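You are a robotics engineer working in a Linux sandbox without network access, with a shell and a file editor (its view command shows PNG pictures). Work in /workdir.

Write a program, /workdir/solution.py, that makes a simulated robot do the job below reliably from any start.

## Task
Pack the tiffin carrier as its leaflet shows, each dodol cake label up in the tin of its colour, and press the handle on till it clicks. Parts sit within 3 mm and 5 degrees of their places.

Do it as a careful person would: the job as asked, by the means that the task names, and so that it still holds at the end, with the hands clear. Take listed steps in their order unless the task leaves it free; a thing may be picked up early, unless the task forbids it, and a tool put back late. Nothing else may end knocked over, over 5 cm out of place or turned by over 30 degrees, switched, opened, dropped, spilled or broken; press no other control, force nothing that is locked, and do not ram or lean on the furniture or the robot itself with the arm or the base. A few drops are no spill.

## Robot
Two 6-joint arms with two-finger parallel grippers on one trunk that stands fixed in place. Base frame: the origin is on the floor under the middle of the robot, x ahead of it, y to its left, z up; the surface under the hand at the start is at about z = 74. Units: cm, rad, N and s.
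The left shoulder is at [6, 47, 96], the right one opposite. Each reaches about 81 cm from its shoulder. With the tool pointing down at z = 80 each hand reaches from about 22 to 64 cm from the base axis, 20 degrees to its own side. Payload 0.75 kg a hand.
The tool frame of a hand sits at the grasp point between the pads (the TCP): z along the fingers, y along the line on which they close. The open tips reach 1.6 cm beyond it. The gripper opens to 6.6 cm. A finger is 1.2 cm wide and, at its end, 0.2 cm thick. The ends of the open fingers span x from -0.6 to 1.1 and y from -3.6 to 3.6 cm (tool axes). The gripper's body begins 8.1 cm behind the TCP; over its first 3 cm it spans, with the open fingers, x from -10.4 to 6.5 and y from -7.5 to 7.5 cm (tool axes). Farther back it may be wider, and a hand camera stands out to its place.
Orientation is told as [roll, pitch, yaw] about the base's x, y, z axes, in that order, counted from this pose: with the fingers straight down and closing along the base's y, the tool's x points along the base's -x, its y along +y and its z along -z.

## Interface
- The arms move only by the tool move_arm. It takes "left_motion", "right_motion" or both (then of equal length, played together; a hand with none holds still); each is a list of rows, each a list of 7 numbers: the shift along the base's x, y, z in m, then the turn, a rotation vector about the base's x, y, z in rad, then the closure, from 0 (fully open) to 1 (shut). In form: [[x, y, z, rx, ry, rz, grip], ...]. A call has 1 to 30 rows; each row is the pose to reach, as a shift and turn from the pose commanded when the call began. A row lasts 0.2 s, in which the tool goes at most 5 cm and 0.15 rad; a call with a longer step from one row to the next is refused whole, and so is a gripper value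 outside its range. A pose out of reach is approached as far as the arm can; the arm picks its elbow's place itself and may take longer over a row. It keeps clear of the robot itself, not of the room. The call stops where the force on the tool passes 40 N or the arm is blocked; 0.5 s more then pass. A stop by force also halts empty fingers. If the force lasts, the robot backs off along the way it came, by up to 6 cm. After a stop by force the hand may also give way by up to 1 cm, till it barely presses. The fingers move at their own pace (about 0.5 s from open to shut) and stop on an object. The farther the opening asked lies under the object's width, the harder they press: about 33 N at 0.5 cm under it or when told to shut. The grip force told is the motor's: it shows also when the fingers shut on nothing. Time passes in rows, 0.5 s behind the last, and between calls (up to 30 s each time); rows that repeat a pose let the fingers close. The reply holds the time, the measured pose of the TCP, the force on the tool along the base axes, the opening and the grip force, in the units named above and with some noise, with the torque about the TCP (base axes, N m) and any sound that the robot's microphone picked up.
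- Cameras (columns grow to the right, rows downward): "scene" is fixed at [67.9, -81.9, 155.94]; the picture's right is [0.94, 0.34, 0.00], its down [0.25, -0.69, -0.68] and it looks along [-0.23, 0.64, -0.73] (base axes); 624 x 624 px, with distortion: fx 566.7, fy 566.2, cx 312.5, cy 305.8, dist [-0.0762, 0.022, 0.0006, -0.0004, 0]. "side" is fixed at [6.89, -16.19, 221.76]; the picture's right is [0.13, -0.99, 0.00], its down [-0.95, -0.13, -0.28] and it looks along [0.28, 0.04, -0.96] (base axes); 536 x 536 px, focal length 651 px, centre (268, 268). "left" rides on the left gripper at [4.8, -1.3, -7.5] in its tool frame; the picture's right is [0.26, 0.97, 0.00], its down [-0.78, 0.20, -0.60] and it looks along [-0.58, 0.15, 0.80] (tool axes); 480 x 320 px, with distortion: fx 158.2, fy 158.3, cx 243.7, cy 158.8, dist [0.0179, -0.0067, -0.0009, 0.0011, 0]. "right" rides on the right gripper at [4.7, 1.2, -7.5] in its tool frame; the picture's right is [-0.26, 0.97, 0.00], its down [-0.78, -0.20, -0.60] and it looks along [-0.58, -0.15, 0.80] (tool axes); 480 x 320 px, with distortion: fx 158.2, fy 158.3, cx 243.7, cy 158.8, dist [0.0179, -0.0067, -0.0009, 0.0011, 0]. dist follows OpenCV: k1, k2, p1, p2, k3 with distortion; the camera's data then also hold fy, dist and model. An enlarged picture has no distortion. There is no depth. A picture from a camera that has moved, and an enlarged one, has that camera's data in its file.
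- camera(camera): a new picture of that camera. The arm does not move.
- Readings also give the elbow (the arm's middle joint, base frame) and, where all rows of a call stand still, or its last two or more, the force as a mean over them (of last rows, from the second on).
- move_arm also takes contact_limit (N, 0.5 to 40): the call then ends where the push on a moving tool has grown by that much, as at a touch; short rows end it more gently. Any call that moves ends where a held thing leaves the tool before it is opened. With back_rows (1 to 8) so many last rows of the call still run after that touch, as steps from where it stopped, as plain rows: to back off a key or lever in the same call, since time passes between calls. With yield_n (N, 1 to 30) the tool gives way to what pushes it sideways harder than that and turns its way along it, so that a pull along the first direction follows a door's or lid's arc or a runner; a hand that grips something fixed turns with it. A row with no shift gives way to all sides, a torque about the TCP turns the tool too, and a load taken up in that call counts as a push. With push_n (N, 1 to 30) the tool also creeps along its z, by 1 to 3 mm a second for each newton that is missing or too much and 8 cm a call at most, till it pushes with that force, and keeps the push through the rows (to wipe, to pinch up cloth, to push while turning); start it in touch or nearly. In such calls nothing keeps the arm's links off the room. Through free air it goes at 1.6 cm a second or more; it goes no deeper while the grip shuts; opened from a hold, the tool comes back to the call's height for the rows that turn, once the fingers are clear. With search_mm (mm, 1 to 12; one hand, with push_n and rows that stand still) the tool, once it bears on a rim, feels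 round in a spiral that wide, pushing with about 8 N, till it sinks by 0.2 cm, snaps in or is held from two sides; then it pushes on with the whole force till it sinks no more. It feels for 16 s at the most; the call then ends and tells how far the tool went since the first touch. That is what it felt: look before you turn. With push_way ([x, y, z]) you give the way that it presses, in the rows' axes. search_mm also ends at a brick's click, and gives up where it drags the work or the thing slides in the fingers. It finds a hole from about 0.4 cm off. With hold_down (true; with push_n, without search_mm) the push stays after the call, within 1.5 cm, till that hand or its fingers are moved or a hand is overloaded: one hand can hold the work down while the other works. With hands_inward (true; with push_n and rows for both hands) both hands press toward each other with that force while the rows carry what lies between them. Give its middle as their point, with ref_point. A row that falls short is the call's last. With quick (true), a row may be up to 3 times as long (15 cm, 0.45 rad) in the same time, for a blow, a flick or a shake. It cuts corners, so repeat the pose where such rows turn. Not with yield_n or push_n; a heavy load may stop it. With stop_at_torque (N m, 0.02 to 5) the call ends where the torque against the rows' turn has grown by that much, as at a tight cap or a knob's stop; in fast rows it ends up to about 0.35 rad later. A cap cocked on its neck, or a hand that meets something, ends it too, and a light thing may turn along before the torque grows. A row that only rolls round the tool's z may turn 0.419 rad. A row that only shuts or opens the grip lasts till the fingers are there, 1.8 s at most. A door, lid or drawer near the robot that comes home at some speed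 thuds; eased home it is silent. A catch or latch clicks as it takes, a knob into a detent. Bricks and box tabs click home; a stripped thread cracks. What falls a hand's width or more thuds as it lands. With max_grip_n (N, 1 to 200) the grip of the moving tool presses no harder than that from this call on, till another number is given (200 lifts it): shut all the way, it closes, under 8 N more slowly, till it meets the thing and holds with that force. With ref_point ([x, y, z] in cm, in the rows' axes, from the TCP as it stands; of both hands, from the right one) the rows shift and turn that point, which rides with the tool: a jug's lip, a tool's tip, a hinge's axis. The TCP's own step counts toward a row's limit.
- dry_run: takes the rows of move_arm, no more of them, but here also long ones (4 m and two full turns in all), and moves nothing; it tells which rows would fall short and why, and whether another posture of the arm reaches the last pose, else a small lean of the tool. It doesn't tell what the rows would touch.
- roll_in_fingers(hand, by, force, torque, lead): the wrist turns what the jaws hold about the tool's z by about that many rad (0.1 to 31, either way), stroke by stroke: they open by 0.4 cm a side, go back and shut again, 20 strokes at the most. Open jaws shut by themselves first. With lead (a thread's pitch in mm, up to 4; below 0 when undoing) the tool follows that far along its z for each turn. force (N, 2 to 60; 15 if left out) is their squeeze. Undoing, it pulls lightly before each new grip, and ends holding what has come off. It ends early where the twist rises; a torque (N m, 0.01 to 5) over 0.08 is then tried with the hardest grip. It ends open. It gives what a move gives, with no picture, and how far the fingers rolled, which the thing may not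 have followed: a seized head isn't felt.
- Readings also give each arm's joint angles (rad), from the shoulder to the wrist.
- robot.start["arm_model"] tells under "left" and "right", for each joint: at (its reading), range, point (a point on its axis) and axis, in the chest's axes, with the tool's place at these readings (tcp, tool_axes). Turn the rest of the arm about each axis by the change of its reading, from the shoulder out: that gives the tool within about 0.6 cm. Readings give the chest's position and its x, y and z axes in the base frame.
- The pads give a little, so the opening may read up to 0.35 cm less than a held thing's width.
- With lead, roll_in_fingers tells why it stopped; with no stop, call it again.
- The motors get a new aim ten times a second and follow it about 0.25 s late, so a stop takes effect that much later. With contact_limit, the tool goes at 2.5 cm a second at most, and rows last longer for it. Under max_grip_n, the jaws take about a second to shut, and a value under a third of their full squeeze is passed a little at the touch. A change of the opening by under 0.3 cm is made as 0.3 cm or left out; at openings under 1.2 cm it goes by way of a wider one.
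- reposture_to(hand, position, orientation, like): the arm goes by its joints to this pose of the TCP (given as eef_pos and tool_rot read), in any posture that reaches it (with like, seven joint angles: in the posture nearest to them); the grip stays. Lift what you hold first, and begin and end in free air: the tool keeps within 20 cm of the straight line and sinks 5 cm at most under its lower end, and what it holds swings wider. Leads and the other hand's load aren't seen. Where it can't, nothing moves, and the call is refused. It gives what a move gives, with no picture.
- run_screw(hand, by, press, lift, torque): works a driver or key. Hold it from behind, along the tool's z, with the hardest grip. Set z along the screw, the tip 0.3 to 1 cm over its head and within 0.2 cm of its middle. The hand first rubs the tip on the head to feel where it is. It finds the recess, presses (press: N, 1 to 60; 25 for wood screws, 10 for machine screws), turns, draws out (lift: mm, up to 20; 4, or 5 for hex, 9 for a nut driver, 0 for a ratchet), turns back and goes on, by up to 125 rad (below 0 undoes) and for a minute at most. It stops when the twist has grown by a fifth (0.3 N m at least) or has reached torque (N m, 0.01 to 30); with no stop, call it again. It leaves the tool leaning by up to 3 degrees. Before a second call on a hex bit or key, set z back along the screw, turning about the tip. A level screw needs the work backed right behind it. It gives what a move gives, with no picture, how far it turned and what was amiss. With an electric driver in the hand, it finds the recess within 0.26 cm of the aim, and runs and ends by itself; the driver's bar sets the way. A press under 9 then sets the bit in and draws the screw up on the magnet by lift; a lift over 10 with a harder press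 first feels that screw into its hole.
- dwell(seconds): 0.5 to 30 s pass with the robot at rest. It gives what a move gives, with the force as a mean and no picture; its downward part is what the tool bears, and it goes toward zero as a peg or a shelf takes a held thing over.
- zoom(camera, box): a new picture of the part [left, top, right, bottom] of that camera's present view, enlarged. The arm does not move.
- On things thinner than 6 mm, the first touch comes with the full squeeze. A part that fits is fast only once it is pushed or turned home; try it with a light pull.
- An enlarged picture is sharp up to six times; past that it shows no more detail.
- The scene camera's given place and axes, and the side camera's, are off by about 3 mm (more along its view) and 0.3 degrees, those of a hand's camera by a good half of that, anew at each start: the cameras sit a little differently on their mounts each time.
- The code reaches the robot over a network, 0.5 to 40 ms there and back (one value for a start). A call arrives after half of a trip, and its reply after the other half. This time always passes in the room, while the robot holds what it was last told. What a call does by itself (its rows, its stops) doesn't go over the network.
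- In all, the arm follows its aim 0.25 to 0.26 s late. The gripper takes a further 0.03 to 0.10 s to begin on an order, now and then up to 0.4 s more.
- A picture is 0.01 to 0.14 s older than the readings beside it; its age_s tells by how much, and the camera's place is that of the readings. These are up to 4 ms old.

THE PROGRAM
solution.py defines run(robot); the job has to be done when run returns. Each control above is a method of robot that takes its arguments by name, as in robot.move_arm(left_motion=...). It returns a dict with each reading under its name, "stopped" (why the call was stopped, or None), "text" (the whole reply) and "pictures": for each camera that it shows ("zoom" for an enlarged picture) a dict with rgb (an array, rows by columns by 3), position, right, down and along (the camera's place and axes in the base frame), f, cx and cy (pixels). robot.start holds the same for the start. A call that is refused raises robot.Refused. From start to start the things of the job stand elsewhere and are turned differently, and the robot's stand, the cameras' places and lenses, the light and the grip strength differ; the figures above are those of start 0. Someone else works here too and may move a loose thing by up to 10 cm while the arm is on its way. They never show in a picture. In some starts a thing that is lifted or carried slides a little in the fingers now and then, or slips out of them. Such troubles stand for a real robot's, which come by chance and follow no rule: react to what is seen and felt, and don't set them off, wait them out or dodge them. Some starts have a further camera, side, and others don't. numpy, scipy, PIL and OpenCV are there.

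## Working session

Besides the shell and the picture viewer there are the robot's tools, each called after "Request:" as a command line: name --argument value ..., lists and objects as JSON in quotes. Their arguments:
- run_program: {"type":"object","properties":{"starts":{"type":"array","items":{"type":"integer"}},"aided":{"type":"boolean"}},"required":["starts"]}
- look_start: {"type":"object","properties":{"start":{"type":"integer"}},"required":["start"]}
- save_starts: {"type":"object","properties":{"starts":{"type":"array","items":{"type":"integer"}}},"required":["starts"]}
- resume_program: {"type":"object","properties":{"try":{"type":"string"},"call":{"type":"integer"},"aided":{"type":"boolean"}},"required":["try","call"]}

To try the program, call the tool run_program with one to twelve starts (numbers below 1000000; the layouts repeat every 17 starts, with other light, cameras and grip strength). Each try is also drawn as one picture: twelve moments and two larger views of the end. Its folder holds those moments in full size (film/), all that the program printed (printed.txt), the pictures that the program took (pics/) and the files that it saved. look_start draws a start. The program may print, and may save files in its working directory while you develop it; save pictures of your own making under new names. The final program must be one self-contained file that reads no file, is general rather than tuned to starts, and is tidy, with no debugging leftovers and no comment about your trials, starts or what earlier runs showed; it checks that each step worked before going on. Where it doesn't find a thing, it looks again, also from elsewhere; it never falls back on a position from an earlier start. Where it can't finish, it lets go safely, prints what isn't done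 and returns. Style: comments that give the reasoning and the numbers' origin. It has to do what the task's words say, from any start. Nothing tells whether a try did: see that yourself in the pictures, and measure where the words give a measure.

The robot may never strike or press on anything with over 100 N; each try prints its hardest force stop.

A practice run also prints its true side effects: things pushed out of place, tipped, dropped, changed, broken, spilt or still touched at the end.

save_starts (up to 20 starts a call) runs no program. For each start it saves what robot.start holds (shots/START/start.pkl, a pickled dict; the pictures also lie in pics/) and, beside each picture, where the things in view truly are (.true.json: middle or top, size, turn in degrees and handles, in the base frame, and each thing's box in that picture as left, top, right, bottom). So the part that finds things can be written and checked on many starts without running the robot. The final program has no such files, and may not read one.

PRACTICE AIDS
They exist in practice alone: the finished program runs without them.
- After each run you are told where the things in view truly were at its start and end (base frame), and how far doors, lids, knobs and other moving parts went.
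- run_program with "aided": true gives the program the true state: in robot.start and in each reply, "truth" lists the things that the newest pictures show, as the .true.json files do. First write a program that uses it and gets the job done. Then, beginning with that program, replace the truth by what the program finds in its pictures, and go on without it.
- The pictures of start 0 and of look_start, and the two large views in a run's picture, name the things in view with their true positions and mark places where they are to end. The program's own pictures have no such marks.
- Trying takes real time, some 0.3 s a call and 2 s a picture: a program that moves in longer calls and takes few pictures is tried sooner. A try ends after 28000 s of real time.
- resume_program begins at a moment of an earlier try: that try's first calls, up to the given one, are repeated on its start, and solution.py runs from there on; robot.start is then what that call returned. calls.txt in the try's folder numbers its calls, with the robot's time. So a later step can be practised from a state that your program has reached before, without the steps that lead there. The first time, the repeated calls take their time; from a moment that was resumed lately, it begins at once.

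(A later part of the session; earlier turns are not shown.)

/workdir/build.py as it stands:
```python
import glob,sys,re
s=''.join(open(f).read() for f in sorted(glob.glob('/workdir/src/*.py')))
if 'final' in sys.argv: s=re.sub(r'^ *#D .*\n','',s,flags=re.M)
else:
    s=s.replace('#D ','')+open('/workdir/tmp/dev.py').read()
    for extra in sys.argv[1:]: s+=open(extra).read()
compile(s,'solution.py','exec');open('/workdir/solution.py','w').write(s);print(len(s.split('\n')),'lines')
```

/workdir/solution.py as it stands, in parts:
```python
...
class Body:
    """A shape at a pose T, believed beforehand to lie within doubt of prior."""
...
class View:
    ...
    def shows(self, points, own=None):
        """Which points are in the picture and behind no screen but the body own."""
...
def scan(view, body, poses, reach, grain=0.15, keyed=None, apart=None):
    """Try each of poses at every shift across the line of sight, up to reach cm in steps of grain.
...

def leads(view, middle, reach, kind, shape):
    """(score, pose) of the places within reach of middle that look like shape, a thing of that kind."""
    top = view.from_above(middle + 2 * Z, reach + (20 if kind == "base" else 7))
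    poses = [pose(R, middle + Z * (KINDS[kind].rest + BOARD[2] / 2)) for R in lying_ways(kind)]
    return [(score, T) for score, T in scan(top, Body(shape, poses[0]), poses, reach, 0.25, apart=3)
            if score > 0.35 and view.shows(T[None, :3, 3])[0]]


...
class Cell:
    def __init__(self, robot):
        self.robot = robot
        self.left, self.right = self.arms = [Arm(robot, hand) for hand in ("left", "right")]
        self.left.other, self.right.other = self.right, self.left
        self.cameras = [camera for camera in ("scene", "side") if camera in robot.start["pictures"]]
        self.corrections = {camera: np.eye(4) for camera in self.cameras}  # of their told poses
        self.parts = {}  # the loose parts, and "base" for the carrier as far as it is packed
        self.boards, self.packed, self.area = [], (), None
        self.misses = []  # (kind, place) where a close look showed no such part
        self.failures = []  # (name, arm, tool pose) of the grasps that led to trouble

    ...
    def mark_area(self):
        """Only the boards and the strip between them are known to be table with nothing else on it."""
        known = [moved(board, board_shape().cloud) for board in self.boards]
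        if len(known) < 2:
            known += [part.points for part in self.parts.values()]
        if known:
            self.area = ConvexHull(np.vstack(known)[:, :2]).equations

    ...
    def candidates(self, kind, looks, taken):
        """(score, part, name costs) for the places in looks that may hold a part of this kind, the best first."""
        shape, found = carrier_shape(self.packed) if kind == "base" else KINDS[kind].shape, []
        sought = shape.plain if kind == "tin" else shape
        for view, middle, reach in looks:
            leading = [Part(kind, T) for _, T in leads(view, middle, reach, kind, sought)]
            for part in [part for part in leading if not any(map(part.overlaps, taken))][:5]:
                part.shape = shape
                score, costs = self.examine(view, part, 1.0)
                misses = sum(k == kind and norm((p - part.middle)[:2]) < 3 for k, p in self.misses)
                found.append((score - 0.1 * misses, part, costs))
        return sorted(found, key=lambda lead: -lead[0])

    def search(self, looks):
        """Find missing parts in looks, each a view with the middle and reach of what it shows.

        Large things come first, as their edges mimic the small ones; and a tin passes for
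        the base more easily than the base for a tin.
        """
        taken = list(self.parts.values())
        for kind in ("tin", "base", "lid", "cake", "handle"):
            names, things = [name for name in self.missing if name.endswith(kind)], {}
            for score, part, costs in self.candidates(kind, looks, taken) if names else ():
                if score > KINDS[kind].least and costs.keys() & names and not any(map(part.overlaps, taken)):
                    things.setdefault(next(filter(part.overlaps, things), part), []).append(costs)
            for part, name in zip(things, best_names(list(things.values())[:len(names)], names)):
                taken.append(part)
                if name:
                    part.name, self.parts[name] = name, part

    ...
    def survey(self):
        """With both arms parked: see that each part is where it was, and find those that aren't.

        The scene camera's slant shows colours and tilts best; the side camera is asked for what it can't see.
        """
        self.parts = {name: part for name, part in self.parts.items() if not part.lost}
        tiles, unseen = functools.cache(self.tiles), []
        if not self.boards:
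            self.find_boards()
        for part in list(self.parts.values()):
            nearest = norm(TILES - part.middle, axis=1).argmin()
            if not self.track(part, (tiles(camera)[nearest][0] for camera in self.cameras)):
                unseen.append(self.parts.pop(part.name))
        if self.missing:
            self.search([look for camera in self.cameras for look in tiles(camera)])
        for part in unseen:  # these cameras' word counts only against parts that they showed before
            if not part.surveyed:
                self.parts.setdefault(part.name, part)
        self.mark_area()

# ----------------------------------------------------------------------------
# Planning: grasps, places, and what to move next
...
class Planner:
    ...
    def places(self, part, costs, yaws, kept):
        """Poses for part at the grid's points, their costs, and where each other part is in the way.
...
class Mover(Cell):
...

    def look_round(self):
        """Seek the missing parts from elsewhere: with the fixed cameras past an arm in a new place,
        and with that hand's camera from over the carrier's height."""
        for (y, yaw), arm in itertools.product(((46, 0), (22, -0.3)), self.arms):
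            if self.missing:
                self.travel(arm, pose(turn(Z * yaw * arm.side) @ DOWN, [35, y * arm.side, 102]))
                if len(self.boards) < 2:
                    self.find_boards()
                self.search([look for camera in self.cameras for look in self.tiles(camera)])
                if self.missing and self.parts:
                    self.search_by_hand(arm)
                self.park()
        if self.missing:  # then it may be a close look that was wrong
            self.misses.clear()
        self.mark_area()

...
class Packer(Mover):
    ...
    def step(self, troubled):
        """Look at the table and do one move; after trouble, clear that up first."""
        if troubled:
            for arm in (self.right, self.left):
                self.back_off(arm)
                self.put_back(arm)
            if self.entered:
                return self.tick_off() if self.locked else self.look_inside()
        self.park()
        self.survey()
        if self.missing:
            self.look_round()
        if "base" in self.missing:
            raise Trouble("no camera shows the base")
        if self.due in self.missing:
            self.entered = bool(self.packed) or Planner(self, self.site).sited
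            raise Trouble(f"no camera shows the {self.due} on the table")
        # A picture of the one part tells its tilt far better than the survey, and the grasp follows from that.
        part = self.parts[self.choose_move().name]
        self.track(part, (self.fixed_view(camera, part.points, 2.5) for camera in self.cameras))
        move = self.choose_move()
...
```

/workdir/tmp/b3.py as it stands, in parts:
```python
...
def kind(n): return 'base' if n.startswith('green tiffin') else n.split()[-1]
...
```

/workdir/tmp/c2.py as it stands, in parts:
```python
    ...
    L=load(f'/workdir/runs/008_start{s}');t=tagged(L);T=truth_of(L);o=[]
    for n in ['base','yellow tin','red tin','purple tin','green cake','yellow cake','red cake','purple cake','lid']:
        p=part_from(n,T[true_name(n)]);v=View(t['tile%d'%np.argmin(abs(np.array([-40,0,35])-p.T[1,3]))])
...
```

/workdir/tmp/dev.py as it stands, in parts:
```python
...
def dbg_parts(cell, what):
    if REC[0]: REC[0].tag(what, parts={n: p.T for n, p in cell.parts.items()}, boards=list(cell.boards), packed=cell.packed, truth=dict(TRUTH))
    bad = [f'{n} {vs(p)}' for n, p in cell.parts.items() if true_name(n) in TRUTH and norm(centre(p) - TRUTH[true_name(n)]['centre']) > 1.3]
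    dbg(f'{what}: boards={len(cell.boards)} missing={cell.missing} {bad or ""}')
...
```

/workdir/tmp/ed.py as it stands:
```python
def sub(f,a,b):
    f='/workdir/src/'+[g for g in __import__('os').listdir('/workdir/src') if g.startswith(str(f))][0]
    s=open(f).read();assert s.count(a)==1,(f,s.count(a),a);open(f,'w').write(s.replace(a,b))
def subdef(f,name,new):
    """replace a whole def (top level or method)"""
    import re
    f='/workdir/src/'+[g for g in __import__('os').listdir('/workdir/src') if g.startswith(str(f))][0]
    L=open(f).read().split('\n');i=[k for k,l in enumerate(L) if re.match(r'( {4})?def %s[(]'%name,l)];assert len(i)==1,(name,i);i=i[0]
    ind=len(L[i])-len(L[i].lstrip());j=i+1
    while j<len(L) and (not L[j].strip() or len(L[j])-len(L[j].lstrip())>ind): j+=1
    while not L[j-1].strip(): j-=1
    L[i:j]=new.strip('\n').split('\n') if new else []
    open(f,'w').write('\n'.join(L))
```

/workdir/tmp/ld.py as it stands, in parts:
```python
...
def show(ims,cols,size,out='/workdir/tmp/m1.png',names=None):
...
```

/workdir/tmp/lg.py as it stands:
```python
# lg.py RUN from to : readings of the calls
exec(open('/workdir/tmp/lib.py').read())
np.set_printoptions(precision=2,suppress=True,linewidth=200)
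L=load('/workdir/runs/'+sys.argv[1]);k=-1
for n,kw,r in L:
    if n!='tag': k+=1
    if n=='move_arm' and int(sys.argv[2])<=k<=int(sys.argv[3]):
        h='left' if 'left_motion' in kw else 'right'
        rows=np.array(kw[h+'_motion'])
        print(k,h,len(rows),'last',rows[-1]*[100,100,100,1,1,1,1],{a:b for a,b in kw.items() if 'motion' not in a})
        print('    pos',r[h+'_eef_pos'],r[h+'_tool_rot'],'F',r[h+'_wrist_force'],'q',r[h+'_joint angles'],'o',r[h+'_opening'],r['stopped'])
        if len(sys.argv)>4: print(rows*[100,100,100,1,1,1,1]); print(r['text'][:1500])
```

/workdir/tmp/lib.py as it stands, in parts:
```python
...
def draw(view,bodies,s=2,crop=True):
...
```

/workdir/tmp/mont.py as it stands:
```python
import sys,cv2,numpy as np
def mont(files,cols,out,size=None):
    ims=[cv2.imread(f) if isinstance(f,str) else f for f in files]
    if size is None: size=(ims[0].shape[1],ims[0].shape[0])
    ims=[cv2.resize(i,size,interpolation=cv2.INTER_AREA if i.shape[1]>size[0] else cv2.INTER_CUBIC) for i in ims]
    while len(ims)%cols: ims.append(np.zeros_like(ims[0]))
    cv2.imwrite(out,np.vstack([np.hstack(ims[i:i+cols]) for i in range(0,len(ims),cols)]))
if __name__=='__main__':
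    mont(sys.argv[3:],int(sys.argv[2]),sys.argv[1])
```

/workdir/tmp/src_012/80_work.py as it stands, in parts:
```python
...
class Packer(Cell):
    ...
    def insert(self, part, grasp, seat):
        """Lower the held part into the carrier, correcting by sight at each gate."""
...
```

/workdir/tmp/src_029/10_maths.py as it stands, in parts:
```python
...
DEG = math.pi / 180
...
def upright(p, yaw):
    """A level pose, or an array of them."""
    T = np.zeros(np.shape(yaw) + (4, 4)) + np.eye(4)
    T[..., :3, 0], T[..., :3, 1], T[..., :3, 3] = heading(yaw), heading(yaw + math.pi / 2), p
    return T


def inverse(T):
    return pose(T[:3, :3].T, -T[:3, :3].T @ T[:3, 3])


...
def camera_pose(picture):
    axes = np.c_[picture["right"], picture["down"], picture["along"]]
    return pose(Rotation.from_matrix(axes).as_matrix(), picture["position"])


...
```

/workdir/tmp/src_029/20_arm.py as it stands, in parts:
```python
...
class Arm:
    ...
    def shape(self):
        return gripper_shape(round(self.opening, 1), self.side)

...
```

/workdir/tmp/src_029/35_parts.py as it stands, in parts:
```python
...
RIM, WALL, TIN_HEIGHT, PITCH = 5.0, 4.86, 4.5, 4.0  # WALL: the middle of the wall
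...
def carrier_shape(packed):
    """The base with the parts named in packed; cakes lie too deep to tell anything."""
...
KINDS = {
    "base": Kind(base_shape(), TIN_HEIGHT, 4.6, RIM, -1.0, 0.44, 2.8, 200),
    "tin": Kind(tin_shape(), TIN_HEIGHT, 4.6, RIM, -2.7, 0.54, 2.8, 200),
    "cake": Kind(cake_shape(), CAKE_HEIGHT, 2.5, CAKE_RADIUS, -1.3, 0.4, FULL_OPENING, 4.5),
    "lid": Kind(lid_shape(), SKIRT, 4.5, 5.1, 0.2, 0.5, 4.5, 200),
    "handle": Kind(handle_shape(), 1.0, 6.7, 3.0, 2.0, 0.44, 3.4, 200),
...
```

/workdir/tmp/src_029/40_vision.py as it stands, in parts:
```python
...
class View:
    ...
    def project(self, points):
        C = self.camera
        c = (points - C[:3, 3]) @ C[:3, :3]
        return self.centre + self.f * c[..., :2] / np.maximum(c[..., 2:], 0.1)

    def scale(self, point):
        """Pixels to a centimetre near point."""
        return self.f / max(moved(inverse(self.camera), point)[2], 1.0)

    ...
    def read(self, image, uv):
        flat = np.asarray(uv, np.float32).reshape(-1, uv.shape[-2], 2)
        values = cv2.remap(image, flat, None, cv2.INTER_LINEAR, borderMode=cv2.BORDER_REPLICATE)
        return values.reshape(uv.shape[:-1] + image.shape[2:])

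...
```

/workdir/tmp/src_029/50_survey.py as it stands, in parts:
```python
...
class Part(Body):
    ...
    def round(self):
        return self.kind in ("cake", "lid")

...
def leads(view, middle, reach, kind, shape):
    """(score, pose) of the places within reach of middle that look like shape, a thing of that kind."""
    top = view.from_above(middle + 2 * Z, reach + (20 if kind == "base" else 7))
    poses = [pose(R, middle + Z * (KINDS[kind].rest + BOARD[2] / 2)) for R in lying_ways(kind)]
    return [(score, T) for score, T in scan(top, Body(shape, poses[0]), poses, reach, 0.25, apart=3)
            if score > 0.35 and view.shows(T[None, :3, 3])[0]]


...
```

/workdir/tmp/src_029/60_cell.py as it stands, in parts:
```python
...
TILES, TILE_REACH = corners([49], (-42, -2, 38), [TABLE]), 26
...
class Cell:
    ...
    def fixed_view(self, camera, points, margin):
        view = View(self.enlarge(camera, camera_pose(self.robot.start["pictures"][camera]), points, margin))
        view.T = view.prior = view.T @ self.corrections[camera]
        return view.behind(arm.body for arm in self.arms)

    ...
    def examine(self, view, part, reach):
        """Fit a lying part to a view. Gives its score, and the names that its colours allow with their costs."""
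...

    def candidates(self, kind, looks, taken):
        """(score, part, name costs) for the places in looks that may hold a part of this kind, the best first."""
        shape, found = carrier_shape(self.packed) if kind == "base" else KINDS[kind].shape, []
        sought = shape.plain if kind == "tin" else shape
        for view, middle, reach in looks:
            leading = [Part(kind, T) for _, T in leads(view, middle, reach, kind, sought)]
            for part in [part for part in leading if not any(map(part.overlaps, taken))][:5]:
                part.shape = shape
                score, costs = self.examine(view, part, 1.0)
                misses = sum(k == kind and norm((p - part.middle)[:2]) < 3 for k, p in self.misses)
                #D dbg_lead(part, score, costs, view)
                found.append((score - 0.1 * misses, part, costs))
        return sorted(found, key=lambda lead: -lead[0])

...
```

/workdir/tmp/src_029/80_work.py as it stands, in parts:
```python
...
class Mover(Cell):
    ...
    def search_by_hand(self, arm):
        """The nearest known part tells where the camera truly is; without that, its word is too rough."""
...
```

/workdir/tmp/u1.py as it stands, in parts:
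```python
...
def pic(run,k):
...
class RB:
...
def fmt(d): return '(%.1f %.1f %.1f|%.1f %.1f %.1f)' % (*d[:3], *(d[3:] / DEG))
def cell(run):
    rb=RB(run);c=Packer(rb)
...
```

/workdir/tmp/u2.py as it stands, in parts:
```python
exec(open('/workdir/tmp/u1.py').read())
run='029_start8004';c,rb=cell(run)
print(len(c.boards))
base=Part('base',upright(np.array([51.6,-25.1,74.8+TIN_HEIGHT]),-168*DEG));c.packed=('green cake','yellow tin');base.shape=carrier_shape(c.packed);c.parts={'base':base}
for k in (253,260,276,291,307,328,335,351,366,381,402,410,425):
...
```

```bash
cd /workdir; cat >> tmp/u2.py <<'E'
ims=[]
rb.q=[253];v=c.fixed_view('side',TILES[0][None],27)
for s,T in leads(v,TILES[0],26,'cake',KINDS['cake'].shape)[:6]:
    p=Part('cake',T);sc,costs=c.examine(v,p,1.0);print(p.T[:3,3].round(1),round(sc,2),list(costs))
    if sc>.3 and p.T[1,3]<-35: 
        a=draw(v,[p],8);ims.append(a);uv=v.project(p.T[:3,3]).astype(int);ims.append(cv2.resize(v.rgb[uv[1]-45:uv[1]+45,uv[0]-45:uv[0]+45].astype(np.uint8),None,fx=4,fy=4,interpolation=cv2.INTER_CUBIC))
show(ims[:4],4,(320,320))
E
python tmp/u2.py | tail -6; python - <<'E'
import sys,json;sys.path.insert(0,'/workdir/tmp')
from ld import *
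r='/workdir/runs/029_start8004/pics/'
ks=[279,280,281,282,283,284,285,310,313,314,428,431,432,433,434]
ims=[cv2.imread(r+f'{k:03d}_zoom.png')[...,::-1] for k in ks]
show(ims,5,(255,170),out='/workdir/tmp/m2.png',names=ks)
a=cv2.imread('/workdir/tmp/m1.png');b=cv2.imread('/workdir/tmp/m2.png');w=max(a.shape[1],b.shape[1])
cv2.imwrite('/workdir/tmp/m1.png',np.vstack([np.pad(k,((0,0),(0,w-k.shape[1]),(0,0))) for k in (a,b)]))
E
```

```text
402 lead 0.43 [ 57.3 -40.3  77.4] score 0.38 {} [56.58  0.11  0.99] [68.33  0.04  1.  ] [111.19   0.01   1.  ] [30.41  0.23  0.78]
410 lead 0.42 [ 57.3 -40.3  77.4] score 0.38 {'green cake': 13, 'yellow cake': 0, 'red cake': 14} [57.47  0.12  0.99] [77.2   0.03  1.  ] [98.28  0.01  1.  ] [30.83  0.24  0.78]
425 lead 0.41 [ 57.3 -40.4  77.4] score 0.38 {'green cake': 9, 'yellow cake': 0, 'red cake': 14, 'purple cake': 44} [61.47  0.11  0.98] [91.71  0.02  1.  ] [122.25   0.01   1.  ] [29.9   0.23  0.81]
[ 34.  -16.5  77.1] 0.54 ['purple cake']
[ 57.3 -40.3  77.4] 0.38 []
[ 48.5 -40.5  77.4] 0.39 ['yellow cake', 'red cake', 'purple cake']
```

View /workdir/tmp/m1.png

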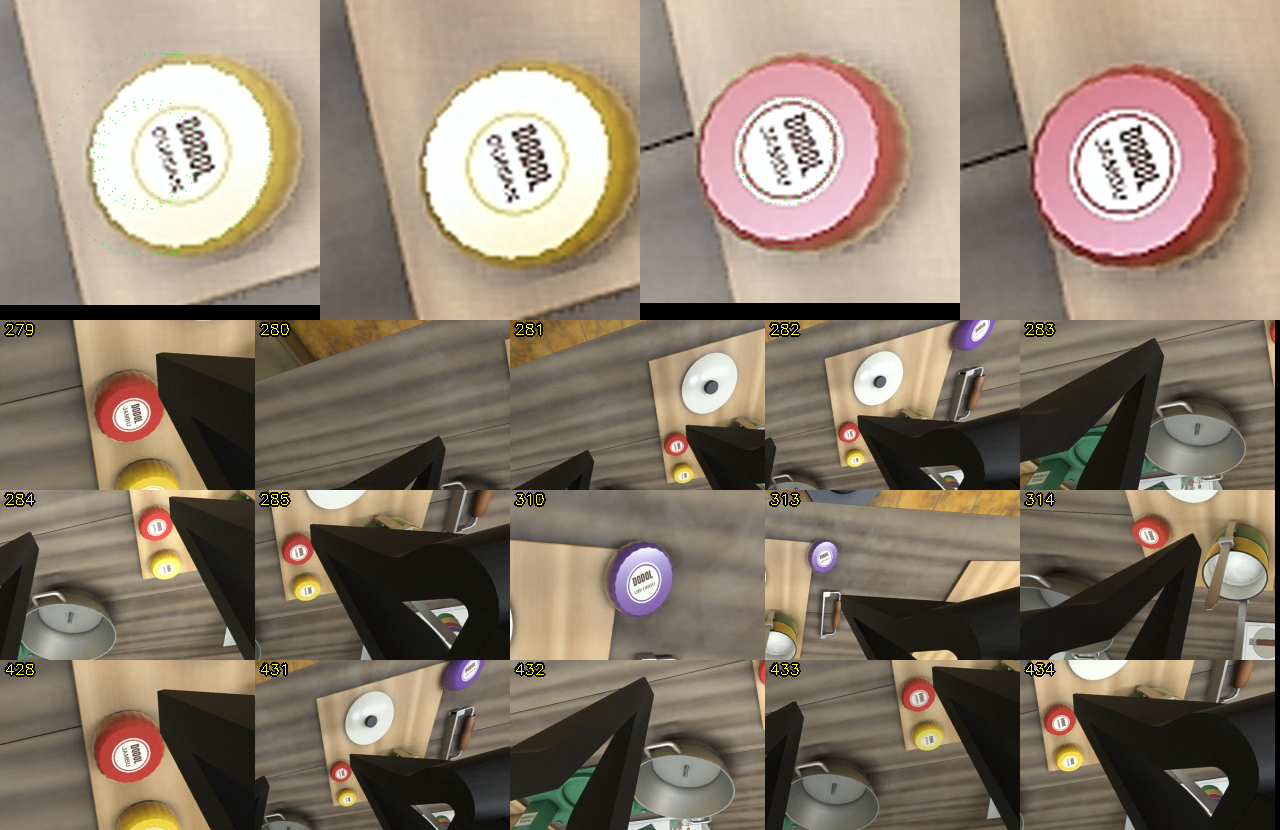

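```bash
cd /workdir; cat > tmp/u3.py <<'E'
exec(open('/workdir/tmp/u1.py').read())
run='029_start8004';c,rb=cell(run)
base=Part('base',upright(np.array([51.6,-25.1,74.8+TIN_HEIGHT]),-168*DEG));c.packed=('green cake','yellow tin');base.shape=carrier_shape(c.packed)
def dbg_lead(p,s,costs,view):
    if p.kind=='cake' and p.T[0,3]>53 and p.T[1,3]<-35: print('   lead',p.T[:3,3].round(1),'%.2f'%s,{a:round(float(b)) for a,b in costs.items()},'scale %.1f'%view.scale(p.T[:3,3]))
import inspect
src=open('/workdir/src/60_cell.py').read().replace('#D dbg_lead','dbg_lead');exec(src)
Mover.candidates=Cell.candidates
for k in (279,354,428):
    c.parts={'base':base}
    for n,p in (('red cake',[48.4,-39.9,77.4]),('lid',[38,-30,75.4]),('purple cake',[34,-16.4,77.2]),('handle',[46,-12,75]),('red tin',[41,33,79]),('purple tin',[46,15,79])): c.parts[n]=Part(n,upright(np.array(p,float),0))
    arm=c.right;arm.read=camera_pose(pic(run,k))@inverse(arm.mount);arm.error=np.zeros(6);rb.q=list(range(k,k+7))
    print(k);c.search_by_hand(arm);print('  err',fmt(arm.error),'missing',c.missing,len(rb.q))
E
python tmp/u3.py
```

```text
279
  err (0.2 -0.1 0.9|1.3 -0.6 0.0) missing ['yellow cake'] 0
354
  err (0.0 0.1 0.7|0.8 -1.0 0.0) missing ['yellow cake'] 0
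428
   lead [ 57.4 -38.9  77.4] 0.41 {'green cake': 37, 'yellow cake': 0, 'red cake': 36} scale 10.1
  err (0.1 0.0 0.9|1.0 -0.8 -0.0) missing [] 0
```

```bash
cd /workdir; sed -i "s#^Mover.candidates=Cell.candidates#Mover.candidates=Cell.candidates\nexec(open('/workdir/src/50_survey.py').read().replace('score > 0.35 and','score > 0.25 and').replace('\#D ','\#'))#" tmp/u3.py; sed -i "s/if p.kind=='cake' and p.T\[0,3\]>53 and p.T\[1,3\]<-35:/if p.kind=='cake' and (costs or s>.33):/" tmp/u3.py; python tmp/u3.py
```

```text
279
   lead [ 63.  -64.1  76.6] 0.29 {'yellow cake': 0, 'red cake': 31} scale 9.1
   lead [ 57.4 -38.9  77.4] 0.39 {'green cake': 28, 'yellow cake': 0, 'red cake': 36} scale 10.1
  err (0.2 -0.1 0.9|1.3 -0.6 0.0) missing ['yellow cake'] 0
354
   lead [ 63.1 -64.2  76.6] 0.28 {'yellow cake': 0, 'red cake': 19} scale 9.2
   lead [ 57.4 -38.9  77.4] 0.40 {'green cake': 36, 'yellow cake': 0, 'red cake': 36} scale 10.1
  err (0.0 0.1 0.7|0.8 -1.0 0.0) missing [] 0
428
   lead [ 63.1 -64.3  76.6] 0.29 {'yellow cake': 0, 'red cake': 24} scale 9.1
   lead [ 57.4 -38.9  77.4] 0.41 {'green cake': 37, 'yellow cake': 0, 'red cake': 36} scale 10.1
  err (0.1 0.0 0.9|1.0 -0.8 -0.0) missing [] 0
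```

```bash
cd /workdir; for d in runs/01[7-9]_* runs/02*; do [ -f $d/dbg.txt ] && grep -o "press [0-9]* [1-9]" $d/dbg.txt | head -1; done | sort | uniq -c; python tmp/lg.py 028_start20014 800 840 | grep -A1 push_n | cut -c1-150;  python tmp/lg.py 028_start64015 650 700 | grep -A1 push_n | cut -c1-150
```

```text
      8 press 12 1
     11 press 16 1
      4 press 20 1
     12 press 25 1
      4 press 30 1
825 right 11 last [ 0. -0.  0. -0. -0.  0.  1.] {'push_n': 12}
    pos [49.28, -23.47, 97.89] [0.031, -0.051, 0.552] F [2.0, 2.6, 15.5] q [0.483, 0.45, 0.0, 1.208, 0.035, 1.436, -0.073] o 1.59 None
826 right 11 last [ 0.  0.  0. -0. -0.  0.  1.] {'push_n': 16}
    pos [49.34, -23.44, 97.47] [0.032, -0.058, 0.55] F [1.3, 2.3, 19.3] q [0.483, 0.449, 0.0, 1.225, 0.035, 1.414, -0.072] o 1.43 None
827 right 11 last [0. 0. 0. 0. 0. 0. 1.] {'push_n': 20}
    pos [49.44, -23.23, 97.43] [0.03, -0.073, 0.551] F [0.9, 2.3, 23.7] q [0.487, 0.445, 0.0, 1.232, 0.035, 1.395, -0.072] o 1.43 None
828 right 11 last [0. 0. 0. 0. 0. 0. 1.] {'push_n': 25}
    pos [49.51, -22.98, 97.29] [0.03, -0.087, 0.555] F [3.2, 5.0, 29.6] q [0.49, 0.442, 0.0, 1.244, 0.037, 1.372, -0.072] o 1.43 None
829 right 11 last [ 0. -0.  0. -0. -0.  0.  1.] {'push_n': 2}
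    pos [49.34, -23.72, 97.27] [0.029, -0.047, 0.552] F [-5.0, -2.3, 4.9] q [0.48, 0.452, 0.0, 1.223, 0.033, 1.422, -0.079] o 1.4 None
676 right 11 last [ 0.  0. -0.  0. -0. -0.  1.] {'push_n': 12}
    pos [52.5, -29.32, 97.93] [0.014, -0.021, 0.806] F [4.0, 2.0, 14.8] q [0.354, 0.496, 0.0, 1.129, 0.021, 1.504, -0.454] o 1.6 None
677 right 11 last [0. 0. 0. 0. 0. 0. 1.] {'push_n': 16}
    pos [52.58, -29.32, 97.44] [0.009, -0.033, 0.806] F [2.5, 0.2, 19.2] q [0.354, 0.49, 0.0, 1.155, 0.023, 1.471, -0.456] o 1.4 None
678 right 11 last [0. 0. 0. 0. 0. 0. 1.] {'push_n': 20}
    pos [52.62, -29.29, 97.41] [0.006, -0.044, 0.807] F [0.5, -0.2, 22.7] q [0.354, 0.485, 0.0, 1.166, 0.023, 1.456, -0.456] o 1.4 None
679 right 11 last [0. 0. 0. 0. 0. 0. 1.] {'push_n': 25}
    pos [52.78, -29.17, 95.49] [0.002, -0.05, 0.808] F [3.3, 0.3, 27.8] q [0.354, 0.494, 0.0, 1.215, 0.023, 1.388, -0.457] o 1.05 None
680 right 11 last [0. 0. 0. 0. 0. 0. 1.] {'push_n': 2}
    pos [52.53, -29.26, 95.52] [0.014, -0.026, 0.808] F [-2.6, -0.3, 4.8] q [0.354, 0.504, 0.0, 1.196, 0.024, 1.424, -0.457] o 1.01 None
```

```bash
cd /workdir/tmp; cp ../solution.py solution_029.py; cat > e1.py <<'E'
from ed import *
sub(50,'''    return [(score, T) for score, T in scan(top, Body(shape, poses[0]), poses, reach, 0.25, apart=3)
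            if score > 0.35 and view.shows(T[None, :3, 3])[0]]
''','''    return [(score, T) for score, T in scan(top, Body(shape, poses[0]), poses, reach, 0.25, apart=3)
            if score > least and view.shows(T[None, :3, 3])[0]]
''')
sub(50,'''def leads(view, middle, reach, kind, shape):
    """(score, pose) of the places within reach of middle that look like shape, a thing of that kind."""''',
'''def leads(view, middle, reach, kind, shape, least):
    """(score, pose) of the places within reach of middle that score over least for shape, a thing of that kind."""''')
sub(60,'leads(view, middle, reach, kind, sought)]','leads(view, middle, reach, kind, sought, 0.35 - self.lenience)]')
sub(60,'''        self.failures = []''','''        self.lenience = 0.0  # by how much a score may fall short, once looks from all sides have found nothing
        self.failures = []''')
sub(60,'''                if score > KINDS[kind].least and costs.keys() & names and not any(map(part.overlaps, taken)):
''','''                if (score > KINDS[kind].least - self.lenience and costs.keys() & names
                        and not any(map(part.overlaps, taken))):
''')
sub(60,'''        """With both arms parked: see that each part is where it was, and find those that aren't.

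        The scene camera's slant shows colours and tilts best; the side camera is asked for what it can't see.
''','''        """With both arms parked: see that each part is where it was, and find those that aren't.

        The scene camera's slant shows colours and tilts best; the side camera is asked for what it can't see.
        Gives the parts that did not show at their places.
''')
sub(60,'''        self.mark_area()
        #D dbg_parts(self, "survey")''','''        self.mark_area()
        #D dbg_parts(self, "survey")
        return unseen''')
sub(80,'''    def look_round(self):
        """Seek the missing parts from elsewhere: with the fixed cameras past an arm in a new place,
        and with that hand's camera from over the carrier's height."""''','''    def look_round(self, unseen):
        """Seek the missing parts from elsewhere: with the fixed cameras past an arm in a new place,
        and with that hand's camera from over the carrier's height.

        If that fails, it may be a look that was wrong, as glare takes up to 0.1 off a score. Then less will
        do next time, and the unseen parts are given a close look at the places where they last lay.
        """''')
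sub(80,'''        if self.missing:  # then it may be a close look that was wrong
            self.misses.clear()
''','''        if self.missing:
            self.misses.clear()
            self.lenience = min(self.lenience + 0.05, 0.1)
        for part in unseen:
            if part.name in self.missing and not any(map(part.overlaps, self.parts.values())):
                part.surveyed, self.parts[part.name] = False, part
''')
sub(85,'''        self.survey()
        if self.missing:
            self.look_round()
''','''        unseen = self.survey()
        if self.missing:
            self.look_round(unseen)
        if not self.missing:
            self.lenience = 0.0
''')
E
python e1.py; cd ..; grep -n "look_round\|leads(" src/* tmp/sv.py tmp/res.py tmp/dev.py | cut -c1-140; python build.py final; python -c "import solution"
```

```text
src/50_survey.py:87:def leads(view, middle, reach, kind, shape, least):
src/50_survey.py:95:def board_leads(view):
src/60_cell.py:132:        found = sorted((lead for view in views for lead in board_leads(view)), key=lambda lead: -lead[0])
src/60_cell.py:161:            leading = [Part(kind, T) for _, T in leads(view, middle, reach, kind, sought, 0.35 - self.lenience)]
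src/80_work.py:76:    def look_round(self, unseen):
src/85_pack.py:442:            self.look_round(unseen)
tmp/sv.py:48:        c.look_round();report(c,'  look')
2460 lines
```

```bash
cd /workdir; python build.py; python -c "import solution"
```

```text
2546 lines
```

Request:
run_program --starts '[8004,9008,9009,9011,9012,9013,9015,9016]' --aided true

```text
start 8004: the program ran to its end; ended at 1214 s after 723 calls; force stops 0; side effects: none; picture: runs/031_start8004/film.png
truly, at the start (base frame, cm): green tiffin tin middle [50.7, -0.2, 83.9], turned -98.0 degrees; green dodol cake middle [45.1, -53.5, 75.3], turned 136.0 degrees; yellow tiffin tin middle [59.7, 39.3, 77.0], turned 136.0 degrees; yellow dodol cake middle [60.9, -16.8, 75.8], turned 19.0 degrees; red tiffin tin middle [41.7, 33.1, 77.0], turned -133.0 degrees; red dodol cake middle [48.4, -39.9, 76.1], turned 5.0 degrees; purple tiffin tin middle [46.4, 15.7, 77.0], turned -66.0 degrees; purple dodol cake middle [33.9, -16.4, 75.8], turned 115.0 degrees; tiffin lid middle [61.1, -36.3, 76.2], turned -63.0 degrees; tiffin handle middle [46.5, -12.0, 75.0], turned -174.0 degrees; tiffin tin board middle [47.3, 26.8, 74.4], turned -87.0 degrees; tiffin cake board middle [46.5, -30.6, 74.4], turned -91.0 degrees
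truly, at the end (base frame, cm): green tiffin tin middle [51.5, -25.1, 84.7], turned -168.0 degrees; green dodol cake middle [51.7, -25.1, 76.5], turned 128.0 degrees; yellow tiffin tin middle [51.5, -25.1, 81.0], turned 12.0 degrees; yellow dodol cake middle [51.5, -25.1, 80.5], turned -6.0 degrees; red tiffin tin middle [51.5, -25.0, 85.0], turned -167.0 degrees; red dodol cake middle [51.5, -25.0, 84.5], turned -30.0 degrees; purple tiffin tin middle [51.5, -25.1, 89.0], turned 12.0 degrees; purple dodol cake middle [51.5, -25.2, 88.5], turned 93.0 degrees; tiffin lid middle [51.4, -25.0, 92.0], turned -8.0 degrees; tiffin handle middle [51.5, -25.1, 95.9], turned -168.0 degrees
Setback: the right arm stopped in row 1 (right hand): the held thing left the tool; the commanded pose is now the measured one.
Packed the green cake.
Packed the yellow tin.
Packed the yellow cake.
Packed the red tin.
Packed the red cake.
Setback: the left arm stopped in row 6 (left hand): the held thing left the tool; the commanded pose is now the measured one.
Packed the purple tin.
Packed the purple cake.
Packed the lid.
Packed the handle.

start 9008: the program ran to its end; ended at 1220 s after 734 calls; force stops 0; side effects: none; picture: runs/031_start9008/film.png
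truly, at the start (base frame, cm): green tiffin tin middle [45.3, -5.1, 83.9], turned -103.0 degrees; green dodol cake middle [28.3, -37.8, 76.0], turned -89.0 degrees; yellow tiffin tin middle [67.4, 26.2, 76.2], turned -18.0 degrees; yellow dodol cake middle [57.4, -0.9, 75.3], turned 104.0 degrees; red tiffin tin middle [32.7, 31.7, 77.0], turned -14.0 degrees; red dodol cake middle [30.4, -4.2, 75.3], turned -177.0 degrees; purple tiffin tin middle [39.2, 16.2, 77.0], turned 150.0 degrees; purple dodol cake middle [31.1, -51.9, 75.9], turned 38.0 degrees; tiffin lid middle [43.5, -44.7, 76.2], turned -89.0 degrees; tiffin handle middle [50.8, -26.0, 75.8], turned 88.0 degrees; tiffin tin board middle [43.6, 23.3, 74.4], turned -89.0 degrees; tiffin cake board middle [43.7, -38.0, 74.4], turned -88.0 degrees; tiffin leaflet middle [76.0, -9.0, 87.3], turned -93.0 degrees
truly, at the end (base frame, cm): green tiffin tin middle [45.1, -31.9, 84.7], turned -171.0 degrees; green dodol cake middle [45.2, -31.9, 76.5], turned -86.0 degrees; yellow tiffin tin middle [45.1, -31.9, 81.0], turned -172.0 degrees; yellow dodol cake middle [45.2, -31.9, 80.5], turned 3.0 degrees; red tiffin tin middle [45.2, -31.9, 85.0], turned -171.0 degrees; red dodol cake middle [45.1, -31.9, 84.5], turned 104.0 degrees; purple tiffin tin middle [45.2, -31.9, 89.0], turned -171.0 degrees; purple dodol cake middle [45.3, -31.9, 88.5], turned -1.0 degrees; tiffin lid middle [45.1, -31.9, 92.0], turned -25.0 degrees; tiffin handle middle [45.1, -31.9, 95.9], turned -172.0 degrees; tiffin tin board middle [43.6, 23.3, 74.4], turned -89.0 degrees
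Packed the green cake.
Packed the yellow tin.
Packed the yellow cake.
Packed the red tin.
Packed the red cake.
Packed the purple tin.
Packed the purple cake.
Packed the lid.
Packed the handle.

start 9009: the program ran to its end; ended at 1154 s after 699 calls; force stops 0; side effects: none; picture: runs/031_start9009/film.png
truly, at the start (base frame, cm): green tiffin tin middle [49.8, -7.9, 83.9], turned -104.0 degrees; green dodol cake middle [33.5, -48.3, 76.1], turned 51.0 degrees; yellow tiffin tin middle [72.1, 28.9, 76.2], turned -158.0 degrees; yellow dodol cake middle [32.6, -18.0, 75.3], turned 146.0 degrees; red tiffin tin middle [35.1, 33.8, 77.0], turned 178.0 degrees; red dodol cake middle [35.6, -33.4, 76.1], turned -38.0 degrees; purple tiffin tin middle [44.3, 8.0, 76.9], turned -168.0 degrees; purple dodol cake middle [54.4, -22.2, 75.8], turned -134.0 degrees; tiffin lid middle [46.8, -41.0, 76.2], turned -90.0 degrees; tiffin handle middle [63.1, -34.8, 75.7], turned -153.0 degrees; tiffin cake board middle [47.3, -36.5, 74.4], turned -90.0 degrees; tiffin tin board middle [45.1, 22.0, 74.4], turned -82.0 degrees
truly, at the end (base frame, cm): green tiffin tin middle [46.7, -18.0, 83.9], turned -131.0 degrees; green dodol cake middle [46.6, -17.9, 75.7], turned 60.0 degrees; yellow tiffin tin middle [46.7, -18.0, 80.2], turned 49.0 degrees; yellow dodol cake middle [46.7, -18.0, 79.7], turned 114.0 degrees; red tiffin tin middle [46.6, -18.0, 84.2], turned 48.0 degrees; red dodol cake middle [46.6, -18.0, 83.7], turned -52.0 degrees; purple tiffin tin middle [46.6, -17.9, 88.2], turned 49.0 degrees; purple dodol cake middle [46.6, -17.9, 87.7], turned -156.0 degrees; tiffin lid middle [46.6, -17.9, 91.2], turned -6.0 degrees; tiffin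 handle middle [46.7, -18.0, 95.1], turned -131.0 degrees
Packed the green cake.
Packed the yellow tin.
Packed the yellow cake.
Packed the red tin.
Packed the red cake.
Setback: the right hand's camera does not show the purple tin where it was.
Packed the purple tin.
Packed the purple cake.
Setback: the right arm stopped in row 5 (right hand): the held thing left the tool; the commanded pose is now the measured one.
Packed the lid.
Setback: the right arm stopped in row 4 (right hand): the held thing left the tool; the commanded pose is now the measured one.
Packed the handle.

start 9011: the program ran to its end; ended at 1249 s after 728 calls; force stops 0; side effects: none; picture: runs/031_start9011/film.png
truly, at the start (base frame, cm): green tiffin tin middle [44.5, -2.0, 83.9], turned -90.0 degrees; green dodol cake middle [28.6, -43.7, 76.1], turned -33.0 degrees; yellow tiffin tin middle [55.0, 35.6, 77.0], turned -178.0 degrees; yellow dodol cake middle [29.7, -7.7, 75.3], turned 176.0 degrees; red tiffin tin middle [37.4, 34.4, 77.0], turned -8.0 degrees; red dodol cake middle [44.1, -22.1, 76.1], turned -77.0 degrees; purple tiffin tin middle [53.9, 16.2, 77.0], turned -149.0 degrees; purple dodol cake middle [30.1, 2.1, 75.3], turned -23.0 degrees; tiffin lid middle [51.6, -37.4, 76.2], turned -166.0 degrees; tiffin handle middle [56.8, -10.4, 75.0], turned 127.0 degrees; tiffin cake board middle [41.6, -32.0, 74.4], turned -90.0 degrees; tiffin tin board middle [44.1, 25.6, 74.4], turned -89.0 degrees
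truly, at the end (base frame, cm): green tiffin tin middle [50.1, -34.1, 84.7], turned -146.0 degrees; green dodol cake middle [50.1, -34.0, 76.5], turned -55.0 degrees; yellow tiffin tin middle [50.1, -34.1, 81.0], turned 34.0 degrees; yellow dodol cake middle [50.0, -34.2, 80.5], turned 116.0 degrees; red tiffin tin middle [50.0, -34.0, 85.0], turned -147.0 degrees; red dodol cake middle [50.1, -34.0, 84.5], turned -133.0 degrees; purple tiffin tin middle [50.0, -34.0, 89.0], turned -146.0 degrees; purple dodol cake middle [49.9, -34.0, 88.5], turned -66.0 degrees; tiffin lid middle [49.9, -34.0, 92.0], turned 93.0 degrees; tiffin handle middle [50.1, -34.1, 95.9], turned -147.0 degrees
Setback: the right hand's camera does not show the lid where it was.
Packed the green cake.
Setback: the left arm stopped in row 6 (left hand): the held thing left the tool; the commanded pose is now the measured one.
Packed the yellow tin.
Packed the yellow cake.
Setback: the left arm stopped in row 6 (left hand): the held thing left the tool; the commanded pose is now the measured one.
Packed the red tin.
Packed the red cake.
Packed the purple tin.
Packed the purple cake.
Packed the lid.
Setback: the right arm stopped in row 6 (right hand): the held thing left the tool; the commanded pose is now the measured one.
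Packed the handle.

start 9012: the program ran to its end; ended at 1243 s after 711 calls; force stops 0; side effects: none; picture: runs/031_start9012/film.png
truly, at the start (base frame, cm): green tiffin tin middle [55.6, -7.6, 83.9], turned -77.0 degrees; green dodol cake middle [39.0, -52.8, 75.8], turned 112.0 degrees; yellow tiffin tin middle [56.5, 32.1, 77.0], turned -90.0 degrees; yellow dodol cake middle [54.2, -19.3, 75.3], turned -12.0 degrees; red tiffin tin middle [40.8, 28.9, 77.0], turned 87.0 degrees; red dodol cake middle [62.8, -35.9, 76.1], turned 15.0 degrees; purple tiffin tin middle [40.6, 2.3, 76.2], turned -11.0 degrees; purple dodol cake middle [40.1, -40.8, 76.1], turned 96.0 degrees; tiffin lid middle [52.1, -52.1, 76.0], turned -167.0 degrees; tiffin handle middle [42.4, -15.6, 75.0], turned -87.0 degrees; tiffin tin board middle [53.1, 24.0, 74.4], turned -90.0 degrees; tiffin cake board middle [50.6, -38.0, 74.4], turned -86.0 degrees
truly, at the end (base frame, cm): green tiffin tin middle [54.5, -34.0, 84.7], turned -169.0 degrees; green dodol cake middle [54.6, -34.1, 76.5], turned 27.0 degrees; yellow tiffin tin middle [54.6, -34.1, 81.0], turned -169.0 degrees; yellow dodol cake middle [54.6, -34.0, 80.5], turned -68.0 degrees; red tiffin tin middle [54.5, -34.0, 85.0], turned 10.0 degrees; red dodol cake middle [54.5, -33.9, 84.5], turned -21.0 degrees; purple tiffin tin middle [54.5, -34.1, 89.0], turned -170.0 degrees; purple dodol cake middle [54.6, -34.0, 88.5], turned 109.0 degrees; tiffin lid middle [54.5, -34.1, 92.0], turned -157.0 degrees; tiffin handle middle [54.5, -34.0, 95.9], turned -169.0 degrees
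Packed the green cake.
Packed the yellow tin.
Packed the yellow cake.
Packed the red tin.
Packed the red cake.
Packed the purple tin.
Packed the purple cake.
Packed the lid.
Packed the handle.

start 9013: the program ran to its end; ended at 1187 s after 747 calls; force stops 0; side effects: none; picture: runs/031_start9013/film.png
truly, at the start (base frame, cm): green tiffin tin middle [52.1, 2.9, 83.9], turned -106.0 degrees; green dodol cake middle [37.3, -41.7, 75.7], turned 145.0 degrees; yellow tiffin tin middle [60.5, 41.7, 77.0], turned -44.0 degrees; yellow dodol cake middle [34.9, -6.5, 75.3], turned -146.0 degrees; red tiffin tin middle [41.9, 45.3, 76.8], turned -179.0 degrees; red dodol cake middle [35.5, -31.6, 76.1], turned -28.0 degrees; purple tiffin tin middle [35.7, 4.9, 76.2], turned -179.0 degrees; purple dodol cake middle [63.1, -34.7, 76.0], turned -76.0 degrees; tiffin lid middle [50.9, -39.1, 76.2], turned 88.0 degrees; tiffin handle middle [60.2, -22.1, 75.8], turned -31.0 degrees; tiffin tin board middle [48.2, 30.2, 74.4], turned -91.0 degrees; tiffin cake board middle [47.9, -27.3, 74.4], turned -92.0 degrees
truly, at the end (base frame, cm): green tiffin tin middle [49.6, -22.7, 84.7], turned -131.0 degrees; green dodol cake middle [49.6, -22.8, 76.5], turned -157.0 degrees; yellow tiffin tin middle [49.6, -22.7, 81.0], turned -132.0 degrees; yellow dodol cake middle [49.6, -22.7, 80.5], turned 167.0 degrees; red tiffin tin middle [49.6, -22.7, 85.0], turned 48.0 degrees; red dodol cake middle [49.6, -22.8, 84.5], turned -9.0 degrees; purple tiffin tin middle [49.6, -22.8, 89.0], turned -131.0 degrees; purple dodol cake middle [49.5, -22.7, 88.5], turned -29.0 degrees; tiffin lid middle [49.5, -22.8, 92.0], turned 106.0 degrees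; tiffin handle middle [49.6, -22.7, 95.9], turned 49.0 degrees
Packed the green cake.
Packed the yellow tin.
Packed the yellow cake.
Packed the red tin.
Packed the red cake.
Packed the purple tin.
Packed the purple cake.
Packed the lid.
Packed the handle.

start 9015: the program ran to its end; ended at 1041 s after 620 calls; force stops 0; side effects: none; picture: runs/031_start9015/film.png
truly, at the start (base frame, cm): green tiffin tin middle [45.5, -2.3, 83.9], turned -103.0 degrees; green dodol cake middle [32.5, -51.9, 75.3], turned 149.0 degrees; yellow tiffin tin middle [47.2, 37.1, 77.0], turned 142.0 degrees; yellow dodol cake middle [57.3, -5.7, 75.3], turned -174.0 degrees; red tiffin tin middle [32.3, 31.9, 77.0], turned -90.0 degrees; red dodol cake middle [36.4, -23.2, 76.1], turned 24.0 degrees; purple tiffin tin middle [38.1, 15.5, 77.0], turned 58.0 degrees; purple dodol cake middle [45.4, -28.1, 76.1], turned 17.0 degrees; tiffin lid middle [40.3, -38.1, 76.2], turned -99.0 degrees; tiffin handle middle [56.0, -36.5, 75.7], turned -80.0 degrees; tiffin tin board middle [41.5, 26.4, 74.4], turned -90.0 degrees; tiffin cake board middle [41.5, -33.7, 74.4], turned -99.0 degrees
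truly, at the end (base frame, cm): green tiffin tin middle [43.9, -14.5, 83.9], turned -168.0 degrees; green dodol cake middle [44.0, -14.6, 75.7], turned 138.0 degrees; yellow tiffin tin middle [44.0, -14.5, 80.2], turned 12.0 degrees; yellow dodol cake middle [44.0, -14.4, 79.7], turned 176.0 degrees; red tiffin tin middle [44.0, -14.5, 84.2], turned -169.0 degrees; red dodol cake middle [44.0, -14.5, 83.7], turned -71.0 degrees; purple tiffin tin middle [43.9, -14.5, 88.2], turned 11.0 degrees; purple dodol cake middle [43.9, -14.4, 87.7], turned 89.0 degrees; tiffin lid middle [43.9, -14.6, 91.2], turned -74.0 degrees; tiffin handle middle [43.9, -14.5, 95.1], turned -169.0 degrees; tiffin tin board middle [41.5, 26.4, 74.4], turned -90.0 degrees
Packed the green cake.
Packed the yellow tin.
Packed the yellow cake.
Packed the red tin.
Packed the red cake.
Packed the purple tin.
Packed the purple cake.
Packed the lid.
Packed the handle.

start 9016: the program ran to its end; ended at 1250 s after 751 calls; force stops 0; side effects: none; picture: runs/031_start9016/film.png
truly, at the start (base frame, cm): green tiffin tin middle [42.3, 6.3, 83.9], turned -74.0 degrees; green dodol cake middle [30.9, -20.8, 76.1], turned 103.0 degrees; yellow tiffin tin middle [58.4, 11.3, 76.2], turned -86.0 degrees; yellow dodol cake middle [56.5, -12.8, 76.0], turned 11.0 degrees; red tiffin tin middle [34.0, 44.1, 77.0], turned -99.0 degrees; red dodol cake middle [31.1, -9.0, 75.8], turned -84.0 degrees; purple tiffin tin middle [53.5, 37.8, 77.0], turned -83.0 degrees; purple dodol cake middle [30.1, 11.4, 75.3], turned -19.0 degrees; tiffin lid middle [33.1, -34.8, 76.2], turned 82.0 degrees; tiffin handle middle [51.6, -30.5, 75.8], turned 12.0 degrees; tiffin tin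 board middle [42.2, 37.2, 74.4], turned -99.0 degrees; tiffin cake board middle [43.7, -24.4, 74.4], turned -96.0 degrees
truly, at the end (base frame, cm): green tiffin tin middle [49.9, -29.9, 84.7], turned -162.0 degrees; green dodol cake middle [49.9, -30.0, 76.5], turned 37.0 degrees; yellow tiffin tin middle [49.9, -29.8, 81.0], turned -163.0 degrees; yellow dodol cake middle [49.9, -29.8, 80.5], turned -28.0 degrees; red tiffin tin middle [49.8, -29.8, 85.0], turned 18.0 degrees; red dodol cake middle [49.9, -29.8, 84.5], turned -155.0 degrees; purple tiffin tin middle [49.8, -29.8, 89.0], turned -162.0 degrees; purple dodol cake middle [49.8, -29.7, 88.5], turned -55.0 degrees; tiffin lid middle [49.7, -29.8, 92.0], turned 57.0 degrees; tiffin handle middle [49.9, -29.9, 95.9], turned -162.0 degrees
Packed the green cake.
Setback: the right hand's camera does not show the yellow tin where it was.
Packed the yellow tin.
Packed the yellow cake.
Packed the red tin.
Packed the red cake.
Packed the purple tin.
Packed the purple cake.
Packed the lid.
Packed the handle.
```

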